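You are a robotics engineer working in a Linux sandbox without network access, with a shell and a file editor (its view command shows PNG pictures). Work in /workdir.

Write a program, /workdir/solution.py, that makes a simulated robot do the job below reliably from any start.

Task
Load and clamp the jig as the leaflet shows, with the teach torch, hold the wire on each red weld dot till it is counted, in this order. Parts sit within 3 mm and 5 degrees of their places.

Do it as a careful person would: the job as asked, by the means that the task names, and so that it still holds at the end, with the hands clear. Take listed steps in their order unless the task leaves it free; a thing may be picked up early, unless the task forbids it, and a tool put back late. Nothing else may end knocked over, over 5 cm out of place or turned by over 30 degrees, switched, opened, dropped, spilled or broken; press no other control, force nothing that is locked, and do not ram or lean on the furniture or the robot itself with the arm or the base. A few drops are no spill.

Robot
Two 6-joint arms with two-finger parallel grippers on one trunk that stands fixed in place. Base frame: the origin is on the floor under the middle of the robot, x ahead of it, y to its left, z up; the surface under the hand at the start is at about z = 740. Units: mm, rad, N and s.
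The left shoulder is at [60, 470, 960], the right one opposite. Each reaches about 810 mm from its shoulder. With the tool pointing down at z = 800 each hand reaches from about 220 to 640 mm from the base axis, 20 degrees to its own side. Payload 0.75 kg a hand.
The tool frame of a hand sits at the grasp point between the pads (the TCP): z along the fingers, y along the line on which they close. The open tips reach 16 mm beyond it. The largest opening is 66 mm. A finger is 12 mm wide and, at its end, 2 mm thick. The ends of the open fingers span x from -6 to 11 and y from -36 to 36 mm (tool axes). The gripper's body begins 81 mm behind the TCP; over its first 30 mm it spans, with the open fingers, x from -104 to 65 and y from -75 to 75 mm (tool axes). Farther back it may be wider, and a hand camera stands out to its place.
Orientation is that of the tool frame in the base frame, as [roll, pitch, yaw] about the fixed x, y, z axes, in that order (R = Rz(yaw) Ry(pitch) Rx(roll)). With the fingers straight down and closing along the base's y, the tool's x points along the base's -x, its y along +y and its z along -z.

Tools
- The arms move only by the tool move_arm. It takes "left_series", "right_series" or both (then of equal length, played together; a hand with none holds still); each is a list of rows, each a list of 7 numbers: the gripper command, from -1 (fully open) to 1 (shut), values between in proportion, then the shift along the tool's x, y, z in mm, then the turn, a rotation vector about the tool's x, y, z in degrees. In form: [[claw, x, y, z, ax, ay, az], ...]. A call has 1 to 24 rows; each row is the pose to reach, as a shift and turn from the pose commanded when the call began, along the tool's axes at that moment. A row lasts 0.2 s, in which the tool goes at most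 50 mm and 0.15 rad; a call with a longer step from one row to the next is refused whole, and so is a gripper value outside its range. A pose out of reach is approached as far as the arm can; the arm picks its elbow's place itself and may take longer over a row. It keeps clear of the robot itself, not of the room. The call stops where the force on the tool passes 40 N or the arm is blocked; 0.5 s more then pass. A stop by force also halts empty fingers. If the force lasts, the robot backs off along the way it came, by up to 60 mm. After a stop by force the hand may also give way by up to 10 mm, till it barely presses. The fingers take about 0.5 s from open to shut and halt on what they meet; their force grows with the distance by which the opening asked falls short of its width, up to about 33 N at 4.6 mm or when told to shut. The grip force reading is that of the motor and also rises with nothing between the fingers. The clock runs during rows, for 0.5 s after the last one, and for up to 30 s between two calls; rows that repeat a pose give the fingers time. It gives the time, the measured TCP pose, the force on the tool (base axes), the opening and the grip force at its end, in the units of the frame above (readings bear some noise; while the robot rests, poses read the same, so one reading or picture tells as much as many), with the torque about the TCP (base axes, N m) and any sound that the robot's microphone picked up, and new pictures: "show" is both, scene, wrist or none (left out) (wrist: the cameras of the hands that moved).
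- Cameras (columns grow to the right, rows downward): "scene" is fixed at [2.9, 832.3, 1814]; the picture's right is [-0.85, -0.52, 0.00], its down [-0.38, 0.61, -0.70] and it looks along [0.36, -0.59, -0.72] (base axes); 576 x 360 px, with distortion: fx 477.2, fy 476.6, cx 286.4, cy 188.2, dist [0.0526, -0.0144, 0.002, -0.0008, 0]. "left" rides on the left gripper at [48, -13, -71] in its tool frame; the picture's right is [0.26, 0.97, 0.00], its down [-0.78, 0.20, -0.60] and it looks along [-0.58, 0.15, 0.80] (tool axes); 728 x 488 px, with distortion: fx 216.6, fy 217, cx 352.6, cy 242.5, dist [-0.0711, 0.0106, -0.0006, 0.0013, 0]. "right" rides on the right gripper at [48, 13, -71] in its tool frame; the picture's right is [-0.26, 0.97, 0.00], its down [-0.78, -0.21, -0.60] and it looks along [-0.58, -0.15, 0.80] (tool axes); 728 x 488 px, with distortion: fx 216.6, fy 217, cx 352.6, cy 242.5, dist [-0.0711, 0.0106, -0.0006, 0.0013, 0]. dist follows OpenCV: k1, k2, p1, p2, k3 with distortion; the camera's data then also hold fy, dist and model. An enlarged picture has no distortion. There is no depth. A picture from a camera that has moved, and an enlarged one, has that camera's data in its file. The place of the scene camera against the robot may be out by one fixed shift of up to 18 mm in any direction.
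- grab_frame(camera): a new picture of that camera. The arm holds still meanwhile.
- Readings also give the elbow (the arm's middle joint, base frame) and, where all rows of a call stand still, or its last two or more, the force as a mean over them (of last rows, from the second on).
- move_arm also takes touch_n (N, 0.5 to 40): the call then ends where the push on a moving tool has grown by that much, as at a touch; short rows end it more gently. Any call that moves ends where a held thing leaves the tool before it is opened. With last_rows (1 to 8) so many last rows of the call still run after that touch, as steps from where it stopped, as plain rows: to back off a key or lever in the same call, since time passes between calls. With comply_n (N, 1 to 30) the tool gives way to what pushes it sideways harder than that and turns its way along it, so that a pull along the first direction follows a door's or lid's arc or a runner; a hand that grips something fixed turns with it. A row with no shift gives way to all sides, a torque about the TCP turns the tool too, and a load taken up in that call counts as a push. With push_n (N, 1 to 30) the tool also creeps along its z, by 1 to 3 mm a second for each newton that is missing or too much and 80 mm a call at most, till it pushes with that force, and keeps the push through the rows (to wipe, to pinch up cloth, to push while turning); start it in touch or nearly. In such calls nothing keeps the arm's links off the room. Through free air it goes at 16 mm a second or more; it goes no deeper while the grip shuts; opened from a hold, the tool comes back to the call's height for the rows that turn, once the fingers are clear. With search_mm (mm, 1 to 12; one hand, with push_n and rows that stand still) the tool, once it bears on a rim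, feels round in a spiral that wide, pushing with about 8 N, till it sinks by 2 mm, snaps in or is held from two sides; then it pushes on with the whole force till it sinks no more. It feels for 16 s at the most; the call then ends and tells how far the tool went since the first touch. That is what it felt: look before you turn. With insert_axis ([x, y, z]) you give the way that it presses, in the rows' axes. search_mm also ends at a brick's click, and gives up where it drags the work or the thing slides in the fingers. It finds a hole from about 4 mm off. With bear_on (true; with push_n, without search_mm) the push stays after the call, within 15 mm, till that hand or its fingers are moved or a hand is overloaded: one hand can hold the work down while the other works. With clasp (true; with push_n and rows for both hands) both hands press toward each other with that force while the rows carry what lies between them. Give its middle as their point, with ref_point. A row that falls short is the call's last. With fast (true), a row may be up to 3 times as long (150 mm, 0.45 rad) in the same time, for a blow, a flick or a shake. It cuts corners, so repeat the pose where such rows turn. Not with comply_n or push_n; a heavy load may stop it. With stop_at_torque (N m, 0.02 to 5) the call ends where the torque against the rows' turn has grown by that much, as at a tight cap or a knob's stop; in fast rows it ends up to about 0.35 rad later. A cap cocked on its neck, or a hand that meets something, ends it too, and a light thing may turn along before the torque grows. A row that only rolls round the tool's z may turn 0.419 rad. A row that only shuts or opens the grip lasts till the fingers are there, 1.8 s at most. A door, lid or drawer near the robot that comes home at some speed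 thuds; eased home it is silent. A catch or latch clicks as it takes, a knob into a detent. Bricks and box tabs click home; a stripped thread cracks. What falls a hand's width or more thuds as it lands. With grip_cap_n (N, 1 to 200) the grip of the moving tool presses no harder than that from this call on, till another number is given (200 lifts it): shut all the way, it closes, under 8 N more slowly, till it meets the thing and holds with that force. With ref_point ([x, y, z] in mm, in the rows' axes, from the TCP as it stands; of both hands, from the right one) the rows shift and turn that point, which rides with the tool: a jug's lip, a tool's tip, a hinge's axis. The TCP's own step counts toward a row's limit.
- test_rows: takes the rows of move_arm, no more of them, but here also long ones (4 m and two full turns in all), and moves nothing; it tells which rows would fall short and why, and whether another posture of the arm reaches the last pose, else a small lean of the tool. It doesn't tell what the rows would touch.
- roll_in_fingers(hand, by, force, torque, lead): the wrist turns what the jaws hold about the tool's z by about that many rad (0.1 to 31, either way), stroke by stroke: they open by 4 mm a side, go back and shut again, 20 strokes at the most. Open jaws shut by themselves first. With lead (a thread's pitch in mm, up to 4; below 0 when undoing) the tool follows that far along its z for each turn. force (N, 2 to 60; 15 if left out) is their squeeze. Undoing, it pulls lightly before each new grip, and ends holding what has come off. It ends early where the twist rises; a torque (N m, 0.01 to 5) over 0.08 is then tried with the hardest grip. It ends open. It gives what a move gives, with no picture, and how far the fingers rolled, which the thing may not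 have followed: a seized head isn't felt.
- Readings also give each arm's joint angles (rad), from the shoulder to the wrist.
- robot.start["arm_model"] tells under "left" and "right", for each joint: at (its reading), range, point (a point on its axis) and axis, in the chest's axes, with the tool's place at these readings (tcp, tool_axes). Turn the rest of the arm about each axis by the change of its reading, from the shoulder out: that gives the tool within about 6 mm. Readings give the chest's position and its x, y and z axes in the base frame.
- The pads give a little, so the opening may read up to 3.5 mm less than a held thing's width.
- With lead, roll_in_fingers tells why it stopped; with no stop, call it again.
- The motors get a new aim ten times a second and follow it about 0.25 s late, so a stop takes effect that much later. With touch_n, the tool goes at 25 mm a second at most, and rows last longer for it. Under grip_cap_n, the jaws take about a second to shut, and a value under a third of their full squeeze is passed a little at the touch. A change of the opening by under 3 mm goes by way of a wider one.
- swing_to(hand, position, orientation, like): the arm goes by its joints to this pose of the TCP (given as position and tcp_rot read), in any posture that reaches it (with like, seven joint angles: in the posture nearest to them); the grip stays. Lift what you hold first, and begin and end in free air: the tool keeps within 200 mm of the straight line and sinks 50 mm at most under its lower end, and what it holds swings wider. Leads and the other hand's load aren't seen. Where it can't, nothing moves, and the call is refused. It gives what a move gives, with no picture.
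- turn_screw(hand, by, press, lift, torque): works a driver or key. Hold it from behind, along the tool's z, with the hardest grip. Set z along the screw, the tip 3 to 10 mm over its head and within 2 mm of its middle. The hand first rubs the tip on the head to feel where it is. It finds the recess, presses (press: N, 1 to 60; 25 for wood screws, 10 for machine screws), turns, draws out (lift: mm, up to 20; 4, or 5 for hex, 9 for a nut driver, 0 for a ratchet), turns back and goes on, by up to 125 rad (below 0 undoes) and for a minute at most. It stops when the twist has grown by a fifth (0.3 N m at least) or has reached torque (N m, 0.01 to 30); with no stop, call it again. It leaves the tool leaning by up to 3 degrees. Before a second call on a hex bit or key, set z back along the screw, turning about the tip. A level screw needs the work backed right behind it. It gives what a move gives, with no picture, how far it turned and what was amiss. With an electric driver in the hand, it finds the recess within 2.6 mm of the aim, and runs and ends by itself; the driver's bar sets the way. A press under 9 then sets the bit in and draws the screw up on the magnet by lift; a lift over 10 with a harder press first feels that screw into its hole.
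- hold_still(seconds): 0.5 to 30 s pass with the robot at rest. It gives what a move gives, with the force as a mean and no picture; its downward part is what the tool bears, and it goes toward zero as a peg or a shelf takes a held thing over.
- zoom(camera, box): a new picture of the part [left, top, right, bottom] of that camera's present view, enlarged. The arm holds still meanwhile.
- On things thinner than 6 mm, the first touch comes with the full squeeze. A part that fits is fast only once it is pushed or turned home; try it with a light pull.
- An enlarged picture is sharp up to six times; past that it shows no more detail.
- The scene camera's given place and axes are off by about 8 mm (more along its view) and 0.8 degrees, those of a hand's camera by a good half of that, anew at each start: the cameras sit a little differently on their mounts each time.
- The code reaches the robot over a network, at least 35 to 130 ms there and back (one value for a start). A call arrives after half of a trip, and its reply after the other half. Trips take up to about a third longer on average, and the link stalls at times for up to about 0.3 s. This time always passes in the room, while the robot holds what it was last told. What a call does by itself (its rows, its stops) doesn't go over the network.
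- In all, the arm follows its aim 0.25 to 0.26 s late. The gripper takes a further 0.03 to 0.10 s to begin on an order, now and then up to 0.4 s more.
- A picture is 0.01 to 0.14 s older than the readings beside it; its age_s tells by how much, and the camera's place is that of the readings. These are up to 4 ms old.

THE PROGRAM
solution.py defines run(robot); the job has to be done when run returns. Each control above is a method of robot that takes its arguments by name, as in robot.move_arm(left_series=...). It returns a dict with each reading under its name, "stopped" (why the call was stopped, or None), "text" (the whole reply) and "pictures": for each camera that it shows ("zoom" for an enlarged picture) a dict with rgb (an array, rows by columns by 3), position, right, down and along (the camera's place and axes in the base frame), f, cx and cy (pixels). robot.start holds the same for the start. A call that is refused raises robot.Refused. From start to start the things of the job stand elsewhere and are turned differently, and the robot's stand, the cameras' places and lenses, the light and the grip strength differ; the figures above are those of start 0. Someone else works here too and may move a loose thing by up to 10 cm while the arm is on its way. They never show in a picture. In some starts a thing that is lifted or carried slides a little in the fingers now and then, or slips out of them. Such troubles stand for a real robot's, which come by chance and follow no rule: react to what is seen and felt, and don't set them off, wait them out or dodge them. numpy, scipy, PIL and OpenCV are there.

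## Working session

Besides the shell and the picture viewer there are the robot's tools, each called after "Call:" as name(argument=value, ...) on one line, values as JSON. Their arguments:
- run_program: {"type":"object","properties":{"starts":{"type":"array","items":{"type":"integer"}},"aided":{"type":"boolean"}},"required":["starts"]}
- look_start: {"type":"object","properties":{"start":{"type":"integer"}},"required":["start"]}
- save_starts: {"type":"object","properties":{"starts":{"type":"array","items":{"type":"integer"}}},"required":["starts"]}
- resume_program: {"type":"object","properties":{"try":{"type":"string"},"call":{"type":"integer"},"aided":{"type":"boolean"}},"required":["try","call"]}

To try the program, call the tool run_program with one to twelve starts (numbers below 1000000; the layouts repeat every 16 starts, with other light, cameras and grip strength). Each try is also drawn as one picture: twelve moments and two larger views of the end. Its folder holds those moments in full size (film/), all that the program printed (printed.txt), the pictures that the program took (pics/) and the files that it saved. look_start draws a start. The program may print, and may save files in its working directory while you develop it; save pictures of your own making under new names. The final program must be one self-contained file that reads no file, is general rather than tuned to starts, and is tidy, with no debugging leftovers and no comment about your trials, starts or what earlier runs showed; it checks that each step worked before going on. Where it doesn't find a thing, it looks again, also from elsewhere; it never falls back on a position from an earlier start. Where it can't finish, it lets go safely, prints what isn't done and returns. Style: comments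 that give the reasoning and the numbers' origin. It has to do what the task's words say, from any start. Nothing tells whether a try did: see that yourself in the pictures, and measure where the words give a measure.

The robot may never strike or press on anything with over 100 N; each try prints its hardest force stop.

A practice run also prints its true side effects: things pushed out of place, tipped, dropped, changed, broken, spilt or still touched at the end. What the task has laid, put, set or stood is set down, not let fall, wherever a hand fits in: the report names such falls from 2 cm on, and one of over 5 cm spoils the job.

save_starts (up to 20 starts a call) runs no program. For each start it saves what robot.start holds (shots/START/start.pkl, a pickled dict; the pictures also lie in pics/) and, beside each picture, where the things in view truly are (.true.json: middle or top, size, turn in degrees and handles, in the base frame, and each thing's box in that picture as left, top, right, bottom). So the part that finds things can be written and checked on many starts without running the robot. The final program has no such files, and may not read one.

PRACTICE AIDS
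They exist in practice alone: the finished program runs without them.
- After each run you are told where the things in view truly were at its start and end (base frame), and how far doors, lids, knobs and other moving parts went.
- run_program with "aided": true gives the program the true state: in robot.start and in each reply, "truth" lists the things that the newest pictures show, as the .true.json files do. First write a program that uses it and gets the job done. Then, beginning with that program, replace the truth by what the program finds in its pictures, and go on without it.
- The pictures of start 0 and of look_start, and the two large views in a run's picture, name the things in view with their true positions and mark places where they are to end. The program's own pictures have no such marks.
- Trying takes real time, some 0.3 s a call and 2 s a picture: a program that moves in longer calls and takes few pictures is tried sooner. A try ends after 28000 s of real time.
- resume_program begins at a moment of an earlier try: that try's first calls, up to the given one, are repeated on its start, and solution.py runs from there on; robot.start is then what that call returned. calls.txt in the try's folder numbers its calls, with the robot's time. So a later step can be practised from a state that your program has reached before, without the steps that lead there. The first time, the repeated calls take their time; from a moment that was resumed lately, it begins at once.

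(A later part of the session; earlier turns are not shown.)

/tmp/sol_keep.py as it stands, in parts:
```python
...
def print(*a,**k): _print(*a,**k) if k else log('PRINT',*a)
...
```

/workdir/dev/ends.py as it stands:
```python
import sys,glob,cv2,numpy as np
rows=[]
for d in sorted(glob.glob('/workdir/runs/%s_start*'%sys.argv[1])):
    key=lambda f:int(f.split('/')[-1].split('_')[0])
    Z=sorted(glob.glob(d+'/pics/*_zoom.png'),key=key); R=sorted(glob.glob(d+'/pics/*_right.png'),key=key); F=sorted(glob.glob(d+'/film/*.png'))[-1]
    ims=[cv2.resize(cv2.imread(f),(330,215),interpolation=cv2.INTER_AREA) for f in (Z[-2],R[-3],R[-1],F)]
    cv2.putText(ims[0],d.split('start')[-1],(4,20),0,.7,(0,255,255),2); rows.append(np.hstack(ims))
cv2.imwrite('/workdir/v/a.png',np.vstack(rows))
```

View /workdir/v/a.png

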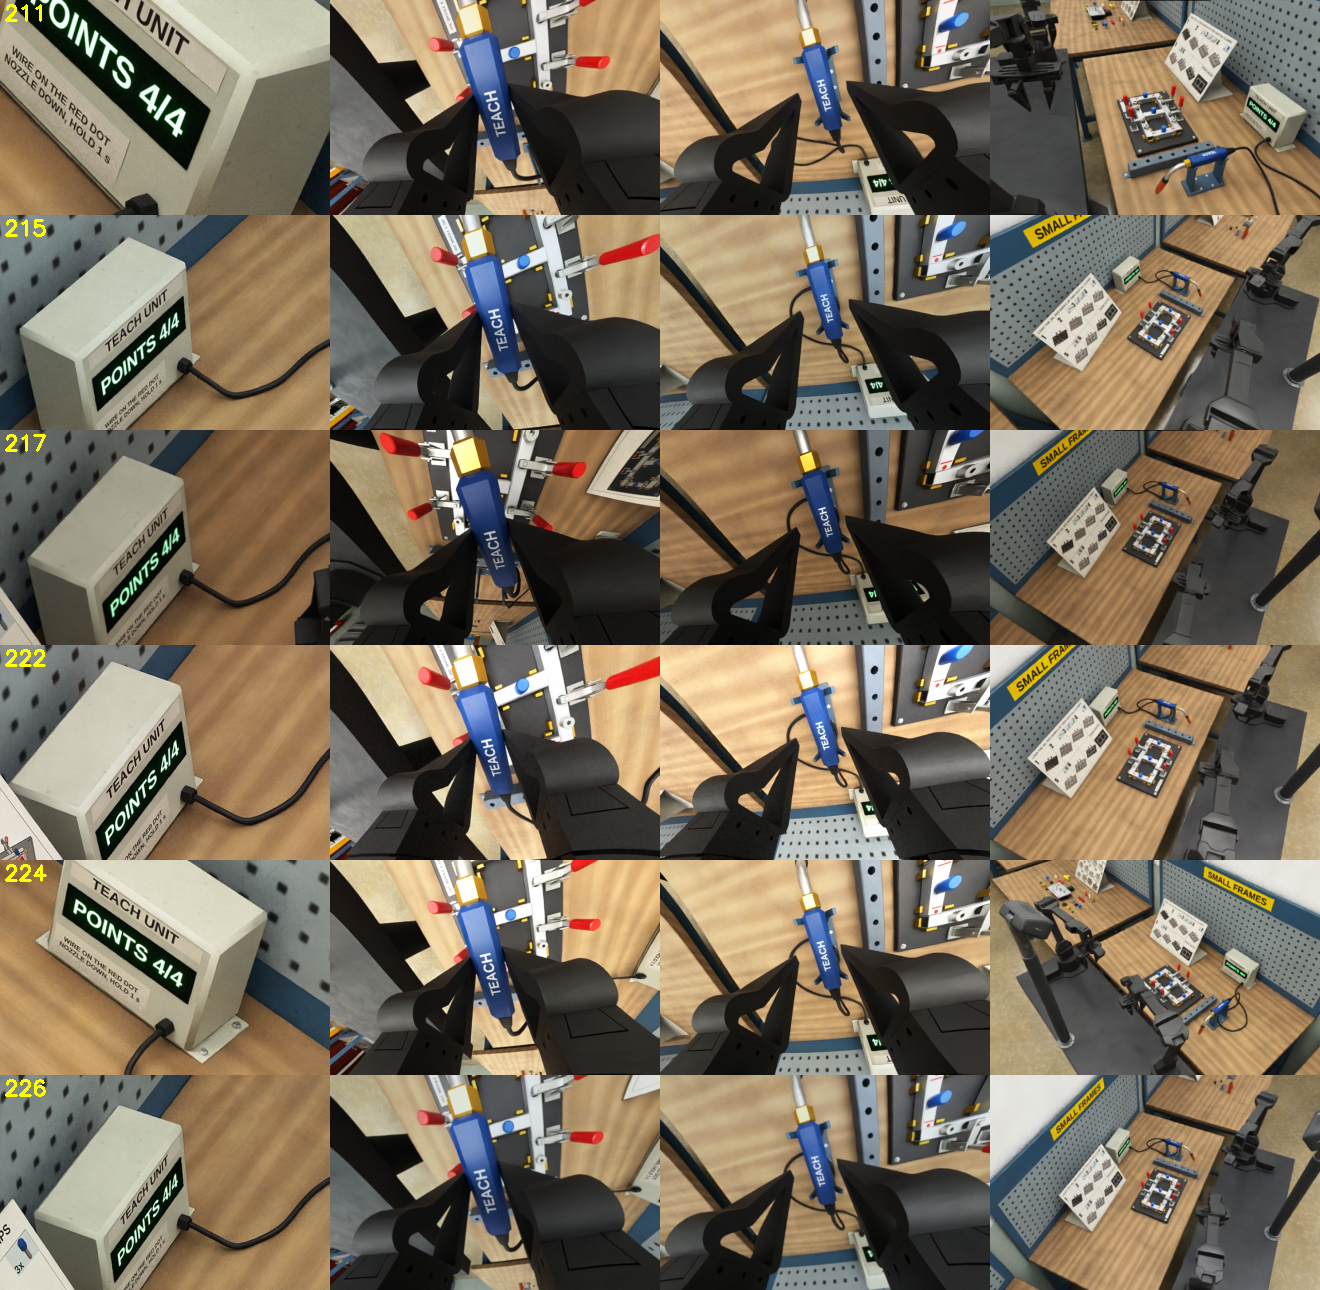

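Call:
run_program(starts=[218,219,221,225,228,230])

```text
start 218: the program ran to its end; ended at 1240 s after 681 calls; force stops 0; side effects: none; picture: runs/030_start218/film.png
truly, at the start (base frame, mm): long frame rail middle [413.0, 328.0, 752.0], turned 176.0 degrees; long frame rail middle [501.0, 419.0, 752.0], turned -7.0 degrees; marked cross tube middle [582.0, 547.0, 752.0], turned 147.0 degrees; plain cross tube middle [379.0, 536.0, 752.0], turned -8.0 degrees; marked cross tube middle [290.0, 439.0, 752.0], turned 83.0 degrees; weld bush middle [483.0, 6.0, 774.0], turned -50.0 degrees; weld bush middle [486.0, 54.0, 774.0], turned 66.0 degrees; weld bush middle [495.0, 191.0, 774.0], turned -92.0 degrees; locating pin middle [540.0, -178.0, 769.0], turned -98.0 degrees; locating pin middle [597.0, 3.0, 769.0], turned -119.0 degrees; locating pin middle [625.0, -60.0, 769.0], turned 62.0 degrees; teach torch middle [445.0, -235.0, 816.0], turned -180.0 degrees; small weld jig middle [430.0, 110.0, 770.0], turned -90.0 degrees; second jig toggle clamp middle [308.0, 68.0, 795.0], turned to 100.0 degrees (shut 0.0, open 100.0); first jig toggle clamp middle [308.0, 152.0, 795.0], turned to 100.0 degrees (shut 0.0, open 100.0); third jig toggle clamp middle [552.0, 152.0, 795.0], turned to 100.0 degrees (shut 0.0, open 100.0)
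truly, at the end (base frame, mm): long frame rail middle [488.0, 110.0, 768.0], turned -90.0 degrees; long frame rail middle [372.0, 111.0, 768.0], turned -90.0 degrees; marked cross tube middle [430.0, -8.0, 768.0], turned -180.0 degrees; plain cross tube middle [430.0, 110.0, 768.0], turned 0.0 degrees; marked cross tube middle [430.0, 227.0, 768.0], turned 0.0 degrees; weld bush middle [372.0, 29.0, 775.0], turned -132.0 degrees; weld bush middle [487.0, 28.0, 775.0], turned -17.0 degrees; weld bush middle [488.0, 192.0, 775.0], turned -83.0 degrees; weld bush middle [373.0, 193.0, 775.0], turned -65.0 degrees; locating pin middle [430.0, -8.0, 773.0], turned 45.0 degrees; locating pin middle [430.0, 227.0, 773.0], turned -19.0 degrees; locating pin middle [430.0, 110.0, 773.0], turned 117.0 degrees; teach torch middle [445.0, -234.0, 816.0], turned 180.0 degrees; small weld jig middle [430.0, 110.0, 770.0], turned -90.0 degrees; first jig toggle clamp middle [339.0, 152.0, 815.0], turned to -0.0 degrees (shut 0.0, open 100.0); second jig toggle clamp middle [339.0, 68.0, 815.0], turned to -0.0 degrees (shut 0.0, open 100.0)
truly, parts that move: second jig toggle clamp turns from 0 (shut) to 100 (open) degrees: 100 at the start, -0 to 100 on the way, -0 at the end; first jig toggle clamp turns from 0 (shut) to 100 (open) degrees: 100 at the start, -0 to 100 on the way, -0 at the end; third jig toggle clamp turns from 0 (shut) to 100 (open) degrees: 100 at the start, -0 to 100 on the way, -0 at the end; fourth jig toggle clamp turns from 0 (shut) to 100 (open) degrees: 100 at the start, -0 to 100 on the way, -0 at the end
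The jig is loaded and clamped, and all four dots are counted.

start 219: the program ran to its end; ended at 1113 s after 656 calls; force stops 0; side effects: none; picture: runs/030_start219/film.png
truly, at the start (base frame, mm): long frame rail middle [555.0, -17.0, 752.0], turned -180.0 degrees; long frame rail middle [428.0, 68.0, 752.0], turned 9.0 degrees; marked cross tube middle [305.0, -140.0, 752.0], turned -91.0 degrees; plain cross tube middle [397.0, 222.0, 752.0], turned -115.0 degrees; marked cross tube middle [496.0, 182.0, 752.0], turned -79.0 degrees; weld bush middle [478.0, -443.0, 758.0], turned -170.0 degrees; weld bush middle [312.0, -558.0, 758.0], turned -162.0 degrees; weld bush middle [564.0, -222.0, 774.0], turned -62.0 degrees; weld bush middle [671.0, -358.0, 749.0], turned -4.0 degrees; locating pin middle [391.0, -527.0, 769.0], turned -128.0 degrees; locating pin middle [695.0, -328.0, 769.0], turned -64.0 degrees; locating pin middle [371.0, -659.0, 769.0], turned -117.0 degrees; teach torch middle [495.0, -585.0, 816.0], turned -180.0 degrees; small weld jig middle [480.0, -240.0, 770.0], turned -90.0 degrees; first jig toggle clamp middle [358.0, -198.0, 795.0], turned to 100.0 degrees (shut 0.0, open 100.0); second jig toggle clamp middle [358.0, -282.0, 795.0], turned to 100.0 degrees (shut 0.0, open 100.0)
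truly, at the end (base frame, mm): long frame rail middle [538.0, -241.0, 768.0], turned -90.0 degrees; long frame rail middle [423.0, -241.0, 768.0], turned 90.0 degrees; marked cross tube middle [480.0, -122.0, 768.0], turned -180.0 degrees; plain cross tube middle [480.0, -240.0, 768.0], turned 0.0 degrees; marked cross tube middle [480.0, -358.0, 768.0], turned 0.0 degrees; weld bush middle [422.0, -159.0, 775.0], turned 116.0 degrees; weld bush middle [423.0, -323.0, 775.0], turned -99.0 degrees; weld bush middle [538.0, -159.0, 775.0], turned 147.0 degrees; weld bush middle [538.0, -323.0, 775.0], turned -98.0 degrees; locating pin middle [480.0, -240.0, 773.0], turned -17.0 degrees; locating pin middle [480.0, -122.0, 773.0], turned 42.0 degrees; locating pin middle [480.0, -358.0, 773.0], turned -105.0 degrees; teach torch middle [496.0, -586.0, 816.0], turned -179.0 degrees; small weld jig middle [480.0, -240.0, 770.0], turned -90.0 degrees; first jig toggle clamp middle [389.0, -198.0, 815.0], turned to -0.0 degrees (shut 0.0, open 100.0); second jig toggle clamp middle [389.0, -282.0, 815.0], turned to -0.0 degrees (shut 0.0, open 100.0)
truly, parts that move: first jig toggle clamp turns from 0 (shut) to 100 (open) degrees: 100 at the start, -0 to 100 on the way, -0 at the end; second jig toggle clamp turns from 0 (shut) to 100 (open) degrees: 100 at the start, -0 to 100 on the way, -0 at the end; fourth jig toggle clamp turns from 0 (shut) to 100 (open) degrees: 100 at the start, -0 to 100 on the way, -0 at the end; third jig toggle clamp turns from 0 (shut) to 100 (open) degrees: 100 at the start, -0 to 100 on the way, -0 at the end
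The jig is loaded and clamped, and all four dots are counted.

start 221: the program ran to its end; ended at 1132 s after 647 calls; force stops 0; side effects: none; picture: runs/030_start221/film.png
truly, at the start (base frame, mm): long frame rail middle [522.0, 284.0, 752.0], turned -173.0 degrees; long frame rail middle [450.0, 382.0, 752.0], turned -5.0 degrees; marked cross tube middle [295.0, 220.0, 752.0], turned 110.0 degrees; plain cross tube middle [648.0, 409.0, 752.0], turned -161.0 degrees; marked cross tube middle [348.0, 476.0, 752.0], turned -89.0 degrees; weld bush middle [648.0, -141.0, 749.0], turned 0.0 degrees; weld bush middle [342.0, -85.0, 758.0], turned 43.0 degrees; weld bush middle [556.0, -87.0, 774.0], turned 83.0 degrees; weld bush middle [426.0, -233.0, 758.0], turned -168.0 degrees; locating pin middle [648.0, -331.0, 769.0], turned 30.0 degrees; locating pin middle [642.0, -90.0, 769.0], turned -151.0 degrees; locating pin middle [460.0, -344.0, 769.0], turned -50.0 degrees; teach torch middle [495.0, -285.0, 816.0], turned -180.0 degrees; small weld jig middle [480.0, 60.0, 770.0], turned -90.0 degrees; first jig toggle clamp middle [358.0, 102.0, 795.0], turned to 100.0 degrees (shut 0.0, open 100.0); second jig toggle clamp middle [358.0, 18.0, 795.0], turned to 100.0 degrees (shut 0.0, open 100.0)
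truly, at the end (base frame, mm): long frame rail middle [538.0, 60.0, 768.0], turned 90.0 degrees; long frame rail middle [422.0, 60.0, 768.0], turned 90.0 degrees; marked cross tube middle [480.0, 178.0, 768.0], turned 180.0 degrees; plain cross tube middle [479.0, 60.0, 768.0], turned 180.0 degrees; marked cross tube middle [479.0, -57.0, 768.0], turned 0.0 degrees; weld bush middle [538.0, -23.0, 775.0], turned -28.0 degrees; weld bush middle [422.0, 142.0, 775.0], turned -87.0 degrees; weld bush middle [538.0, 141.0, 775.0], turned 166.0 degrees; weld bush middle [422.0, -22.0, 775.0], turned -65.0 degrees; locating pin middle [480.0, -57.0, 773.0], turned 65.0 degrees; locating pin middle [480.0, 178.0, 773.0], turned 95.0 degrees; locating pin middle [480.0, 60.0, 773.0], turned -99.0 degrees; teach torch middle [497.0, -286.0, 816.0], turned -179.0 degrees; small weld jig middle [480.0, 60.0, 770.0], turned -90.0 degrees; first jig toggle clamp middle [389.0, 102.0, 815.0], turned to -0.0 degrees (shut 0.0, open 100.0); second jig toggle clamp middle [389.0, 18.0, 815.0], turned to -0.0 degrees (shut 0.0, open 100.0)
truly, parts that move: first jig toggle clamp turns from 0 (shut) to 100 (open) degrees: 100 at the start, -0 to 100 on the way, -0 at the end; second jig toggle clamp turns from 0 (shut) to 100 (open) degrees: 100 at the start, -0 to 100 on the way, -0 at the end; third jig toggle clamp turns from 0 (shut) to 100 (open) degrees: 100 at the start, -0 to 100 on the way, -0 at the end; fourth jig toggle clamp turns from 0 (shut) to 100 (open) degrees: 100 at the start, -0 to 100 on the way, -0 at the end
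Trying again: the rail is not where it was.
Trying again: the bush is not where it was.
The jig is loaded and clamped, and all four dots are counted.

start 225: the program ran to its end; ended at 1405 s after 820 calls; force stops 1, the hardest at 40 N; side effects: none; picture: runs/030_start225/film.png
truly, at the start (base frame, mm): long frame rail middle [583.0, 271.0, 752.0], turned 23.0 degrees; long frame rail middle [483.0, 82.0, 752.0], turned 1.0 degrees; marked cross tube middle [393.0, 156.0, 752.0], turned 50.0 degrees; plain cross tube middle [452.0, 15.0, 752.0], turned -13.0 degrees; marked cross tube middle [603.0, 169.0, 752.0], turned 9.0 degrees; weld bush middle [524.0, -615.0, 758.0], turned -160.0 degrees; weld bush middle [575.0, -218.0, 774.0], turned -69.0 degrees; weld bush middle [477.0, -245.0, 774.0], turned -41.0 degrees; weld bush middle [536.0, -150.0, 765.0], turned 87.0 degrees; locating pin middle [369.0, -471.0, 769.0], turned -47.0 degrees; locating pin middle [699.0, -281.0, 769.0], turned 69.0 degrees; teach torch middle [545.0, -535.0, 816.0], turned -180.0 degrees; small weld jig middle [530.0, -190.0, 770.0], turned -90.0 degrees; first jig toggle clamp middle [408.0, -148.0, 795.0], turned to 100.0 degrees (shut 0.0, open 100.0); second jig toggle clamp middle [408.0, -232.0, 795.0], turned to 100.0 degrees (shut 0.0, open 100.0); third jig toggle clamp middle [652.0, -148.0, 795.0], turned to 100.0 degrees (shut 0.0, open 100.0)
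truly, at the end (base frame, mm): long frame rail middle [472.0, -191.0, 768.0], turned 90.0 degrees; long frame rail middle [588.0, -190.0, 768.0], turned 90.0 degrees; marked cross tube middle [530.0, -307.0, 768.0], turned 180.0 degrees; plain cross tube middle [530.0, -190.0, 768.0], turned 180.0 degrees; marked cross tube middle [530.0, -72.0, 768.0], turned 180.0 degrees; weld bush middle [473.0, -272.0, 775.0], turned -82.0 degrees; weld bush middle [472.0, -109.0, 775.0], turned 132.0 degrees; weld bush middle [588.0, -271.0, 775.0], turned -154.0 degrees; weld bush middle [588.0, -108.0, 775.0], turned -3.0 degrees; locating pin middle [530.0, -190.0, 773.0], turned -150.0 degrees; locating pin middle [530.0, -307.0, 773.0], turned -118.0 degrees; locating pin middle [530.0, -73.0, 773.0], turned 113.0 degrees; teach torch middle [547.0, -534.0, 816.0], turned -180.0 degrees; small weld jig middle [530.0, -190.0, 770.0], turned -90.0 degrees; second jig toggle clamp middle [439.0, -232.0, 815.0], turned to -0.0 degrees (shut 0.0, open 100.0); first jig toggle clamp middle [439.0, -148.0, 815.0], turned to -0.0 degrees (shut 0.0, open 100.0)
truly, parts that move: first jig toggle clamp turns from 0 (shut) to 100 (open) degrees: 100 at the start, -0 to 100 on the way, -0 at the end; second jig toggle clamp turns from 0 (shut) to 100 (open) degrees: 100 at the start, -0 to 100 on the way, -0 at the end; third jig toggle clamp turns from 0 (shut) to 100 (open) degrees: 100 at the start, -0 to 100 on the way, -0 at the end; fourth jig toggle clamp turns from 0 (shut) to 100 (open) degrees: 100 at the start, -0 to 100 on the way, -0 at the end
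Trying again: the plain tube is not where it was.
The jig is loaded and clamped, and all four dots are counted.

start 228: the program ran to its end; ended at 1122 s after 693 calls; force stops 0; side effects: none; picture: runs/030_start228/film.png
truly, at the start (base frame, mm): long frame rail middle [517.0, 77.0, 752.0], turned 2.0 degrees; long frame rail middle [473.0, 147.0, 752.0], turned 2.0 degrees; marked cross tube middle [322.0, 211.0, 752.0], turned 19.0 degrees; plain cross tube middle [564.0, 248.0, 752.0], turned -167.0 degrees; marked cross tube middle [440.0, 272.0, 752.0], turned 133.0 degrees; weld bush middle [414.0, -544.0, 758.0], turned 75.0 degrees; weld bush middle [439.0, -139.0, 774.0], turned -126.0 degrees; weld bush middle [336.0, -238.0, 758.0], turned 171.0 degrees; weld bush middle [483.0, -423.0, 758.0], turned -104.0 degrees; locating pin middle [515.0, -375.0, 772.0], turned -90.0 degrees; locating pin middle [723.0, -385.0, 769.0], turned 179.0 degrees; locating pin middle [676.0, -205.0, 769.0], turned 116.0 degrees; teach torch middle [495.0, -485.0, 816.0], turned -180.0 degrees; small weld jig middle [480.0, -140.0, 770.0], turned -90.0 degrees; first jig toggle clamp middle [358.0, -98.0, 795.0], turned to 100.0 degrees (shut 0.0, open 100.0); second jig toggle clamp middle [358.0, -182.0, 795.0], turned to 100.0 degrees (shut 0.0, open 100.0)
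truly, at the end (base frame, mm): long frame rail middle [538.0, -140.0, 768.0], turned 90.0 degrees; long frame rail middle [423.0, -140.0, 768.0], turned -90.0 degrees; marked cross tube middle [481.0, -22.0, 768.0], turned -180.0 degrees; plain cross tube middle [480.0, -140.0, 768.0], turned -180.0 degrees; marked cross tube middle [480.0, -257.0, 768.0], turned 180.0 degrees; weld bush middle [423.0, -222.0, 775.0], turned 161.0 degrees; weld bush middle [538.0, -58.0, 775.0], turned -75.0 degrees; weld bush middle [422.0, -58.0, 775.0], turned -46.0 degrees; weld bush middle [539.0, -221.0, 775.0], turned -25.0 degrees; locating pin middle [480.0, -140.0, 773.0], turned -61.0 degrees; locating pin middle [480.0, -258.0, 773.0], turned 130.0 degrees; locating pin middle [480.0, -23.0, 773.0], turned 155.0 degrees; teach torch middle [496.0, -486.0, 816.0], turned -178.0 degrees; small weld jig middle [480.0, -140.0, 770.0], turned -90.0 degrees; second jig toggle clamp middle [389.0, -182.0, 815.0], turned to -0.0 degrees (shut 0.0, open 100.0); first jig toggle clamp middle [389.0, -98.0, 815.0], turned to -0.0 degrees (shut 0.0, open 100.0)
truly, parts that move: first jig toggle clamp turns from 0 (shut) to 100 (open) degrees: 100 at the start, -0 to 100 on the way, -0 at the end; second jig toggle clamp turns from 0 (shut) to 100 (open) degrees: 100 at the start, -0 to 100 on the way, -0 at the end; fourth jig toggle clamp turns from 0 (shut) to 100 (open) degrees: 100 at the start, -0 to 100 on the way, -0 at the end; third jig toggle clamp turns from 0 (shut) to 100 (open) degrees: 100 at the start, -0 to 100 on the way, -0 at the end
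The jig is loaded and clamped, and all four dots are counted.

start 230: the program ran to its end; ended at 1238 s after 754 calls; force stops 0; side effects: none; picture: runs/030_start230/film.png
truly, at the start (base frame, mm): long frame rail middle [495.0, 132.0, 752.0], turned -3.0 degrees; long frame rail middle [473.0, 204.0, 752.0], turned -11.0 degrees; marked cross tube middle [427.0, 380.0, 752.0], turned 41.0 degrees; plain cross tube middle [553.0, 359.0, 752.0], turned -123.0 degrees; marked cross tube middle [660.0, 299.0, 752.0], turned 153.0 degrees; weld bush middle [546.0, -72.0, 774.0], turned 96.0 degrees; weld bush middle [517.0, -155.0, 774.0], turned 90.0 degrees; weld bush middle [529.0, -214.0, 774.0], turned -20.0 degrees; weld bush middle [470.0, -175.0, 774.0], turned 27.0 degrees; locating pin middle [353.0, -279.0, 769.0], turned -159.0 degrees; locating pin middle [703.0, -176.0, 769.0], turned 155.0 degrees; locating pin middle [735.0, -250.0, 769.0], turned 8.0 degrees; teach torch middle [545.0, -435.0, 816.0], turned -180.0 degrees; small weld jig middle [530.0, -90.0, 770.0], turned -90.0 degrees; first jig toggle clamp middle [408.0, -48.0, 795.0], turned to 100.0 degrees (shut 0.0, open 100.0); second jig toggle clamp middle [408.0, -132.0, 795.0], turned to 100.0 degrees (shut 0.0, open 100.0)
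truly, at the end (base frame, mm): long frame rail middle [588.0, -90.0, 768.0], turned -90.0 degrees; long frame rail middle [473.0, -89.0, 768.0], turned -90.0 degrees; marked cross tube middle [530.0, -208.0, 768.0], turned 180.0 degrees; plain cross tube middle [530.0, -90.0, 768.0], turned 0.0 degrees; marked cross tube middle [530.0, 27.0, 768.0], turned 0.0 degrees; weld bush middle [587.0, -9.0, 775.0], turned 78.0 degrees; weld bush middle [587.0, -172.0, 775.0], turned -148.0 degrees; weld bush middle [473.0, -171.0, 775.0], turned 43.0 degrees; weld bush middle [473.0, -7.0, 775.0], turned 157.0 degrees; locating pin middle [530.0, -208.0, 773.0], turned 109.0 degrees; locating pin middle [530.0, 27.0, 773.0], turned -176.0 degrees; locating pin middle [530.0, -90.0, 773.0], turned 91.0 degrees; teach torch middle [545.0, -435.0, 816.0], turned -179.0 degrees; small weld jig middle [530.0, -90.0, 770.0], turned -90.0 degrees; second jig toggle clamp middle [439.0, -132.0, 815.0], turned to -0.0 degrees (shut 0.0, open 100.0); first jig toggle clamp middle [439.0, -48.0, 815.0], turned to -0.0 degrees (shut 0.0, open 100.0)
truly, parts that move: first jig toggle clamp turns from 0 (shut) to 100 (open) degrees: 100 at the start, -0 to 100 on the way, -0 at the end; second jig toggle clamp turns from 0 (shut) to 100 (open) degrees: 100 at the start, -0 to 100 on the way, -0 at the end; third jig toggle clamp turns from 0 (shut) to 100 (open) degrees: 100 at the start, -0 to 100 on the way, -0 at the end; fourth jig toggle clamp turns from 0 (shut) to 100 (open) degrees: 100 at the start, -0 to 100 on the way, -0 at the end
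The jig is loaded and clamped, and all four dots are counted.
```

```bash
cd /workdir/dev; export OMP_NUM_THREADS=1 OPENBLAS_NUM_THREADS=1; python ends.py 030; cd ..; cmp solution.py solution_029.py && echo "same file as tested"; grep -n "^import\|^from" solution.py; grep -nE "truth|pickle|[^.a-z_]open\(|imwrite|imread|np\.load|np\.save" solution.py; grep -n "print(" solution.py; wc -l solution.py; grep -v "move_arm$\|zoom$\|grab_frame$\|swing_to$" runs/030_start225/calls.txt | head
python - <<'EOF'
import glob,cv2,numpy as np
ims=[]
for r in sorted(glob.glob('/workdir/runs/029_*')+glob.glob('/workdir/runs/030_*')):
    im=cv2.imread(r+'/film.png'); ims.append(im)
print(ims[0].shape, sorted(glob.glob(r+'/film/*')))
EOF
```

```text
same file as tested
13:import copy
14:import itertools
16:import cv2
17:import numpy as np
18:from scipy.optimize import least_squares
19:from scipy.spatial import ConvexHull
20:from scipy.spatial.transform import Rotation
1137:    def open(self, opening, squeeze=FULL_SQUEEZE):
1896:            print('Trying again: %s.' % error)
2010:            print('Trying again: %s.' % error)
2169:                print('Trying again: %s.' % error)
2186:                print('Trying again: %s.' % error)
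2199:        print('Stopped: %s.' % error)
2212:    print('Not done: %s.' % ', '.join(name for _, name in steps) if steps
2213 solution.py
(1000, 1280, 3) ['/workdir/runs/030_start230/film/00_0s.png', '/workdir/runs/030_start230/film/01_43s.png', '/workdir/runs/030_start230/film/02_79s.png', '/workdir/runs/030_start230/film/03_133s.png', '/workdir/runs/030_start230/film/04_186s.png', '/workdir/runs/030_start230/film/05_297s.png', '/workdir/runs/030_start230/film/06_416s.png', '/workdir/runs/030_start230/film/07_605s.png', '/workdir/runs/030_start230/film/08_708s.png', '/workdir/runs/030_start230/film/09_877s.png', '/workdir/runs/030_start230/film/10_1039s.png', '/workdir/runs/030_start230/film/11_1238s.png']
```

View /workdir/v/a.png

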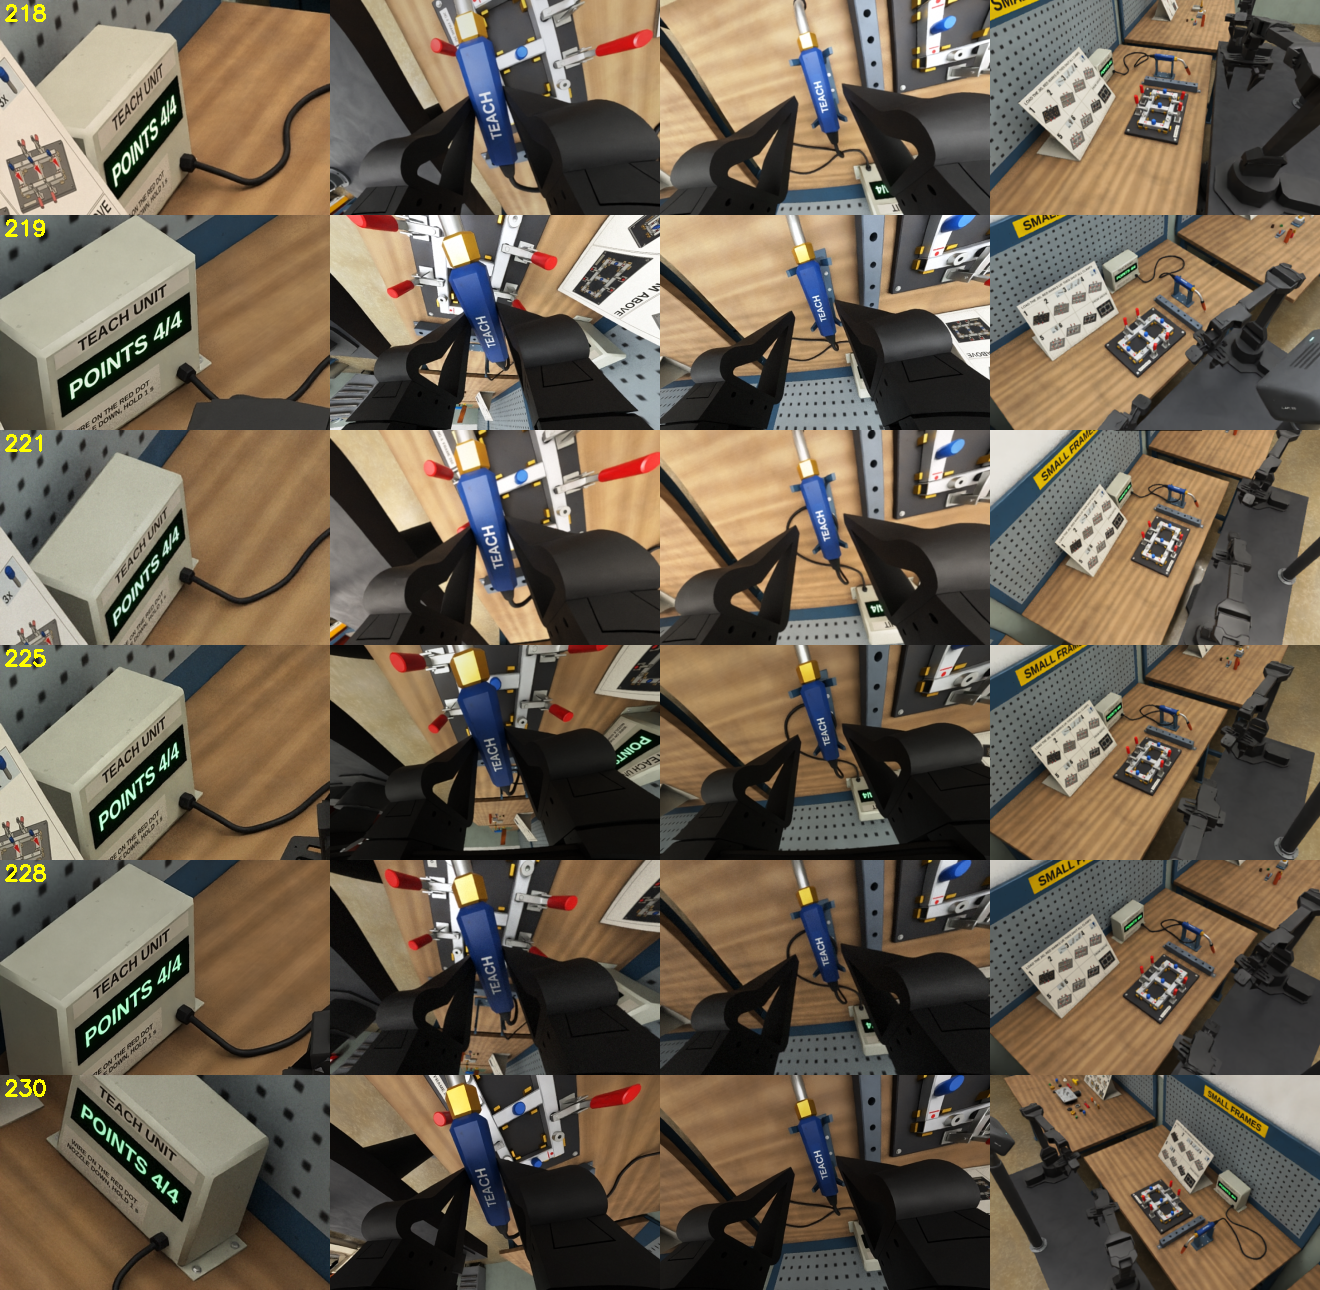

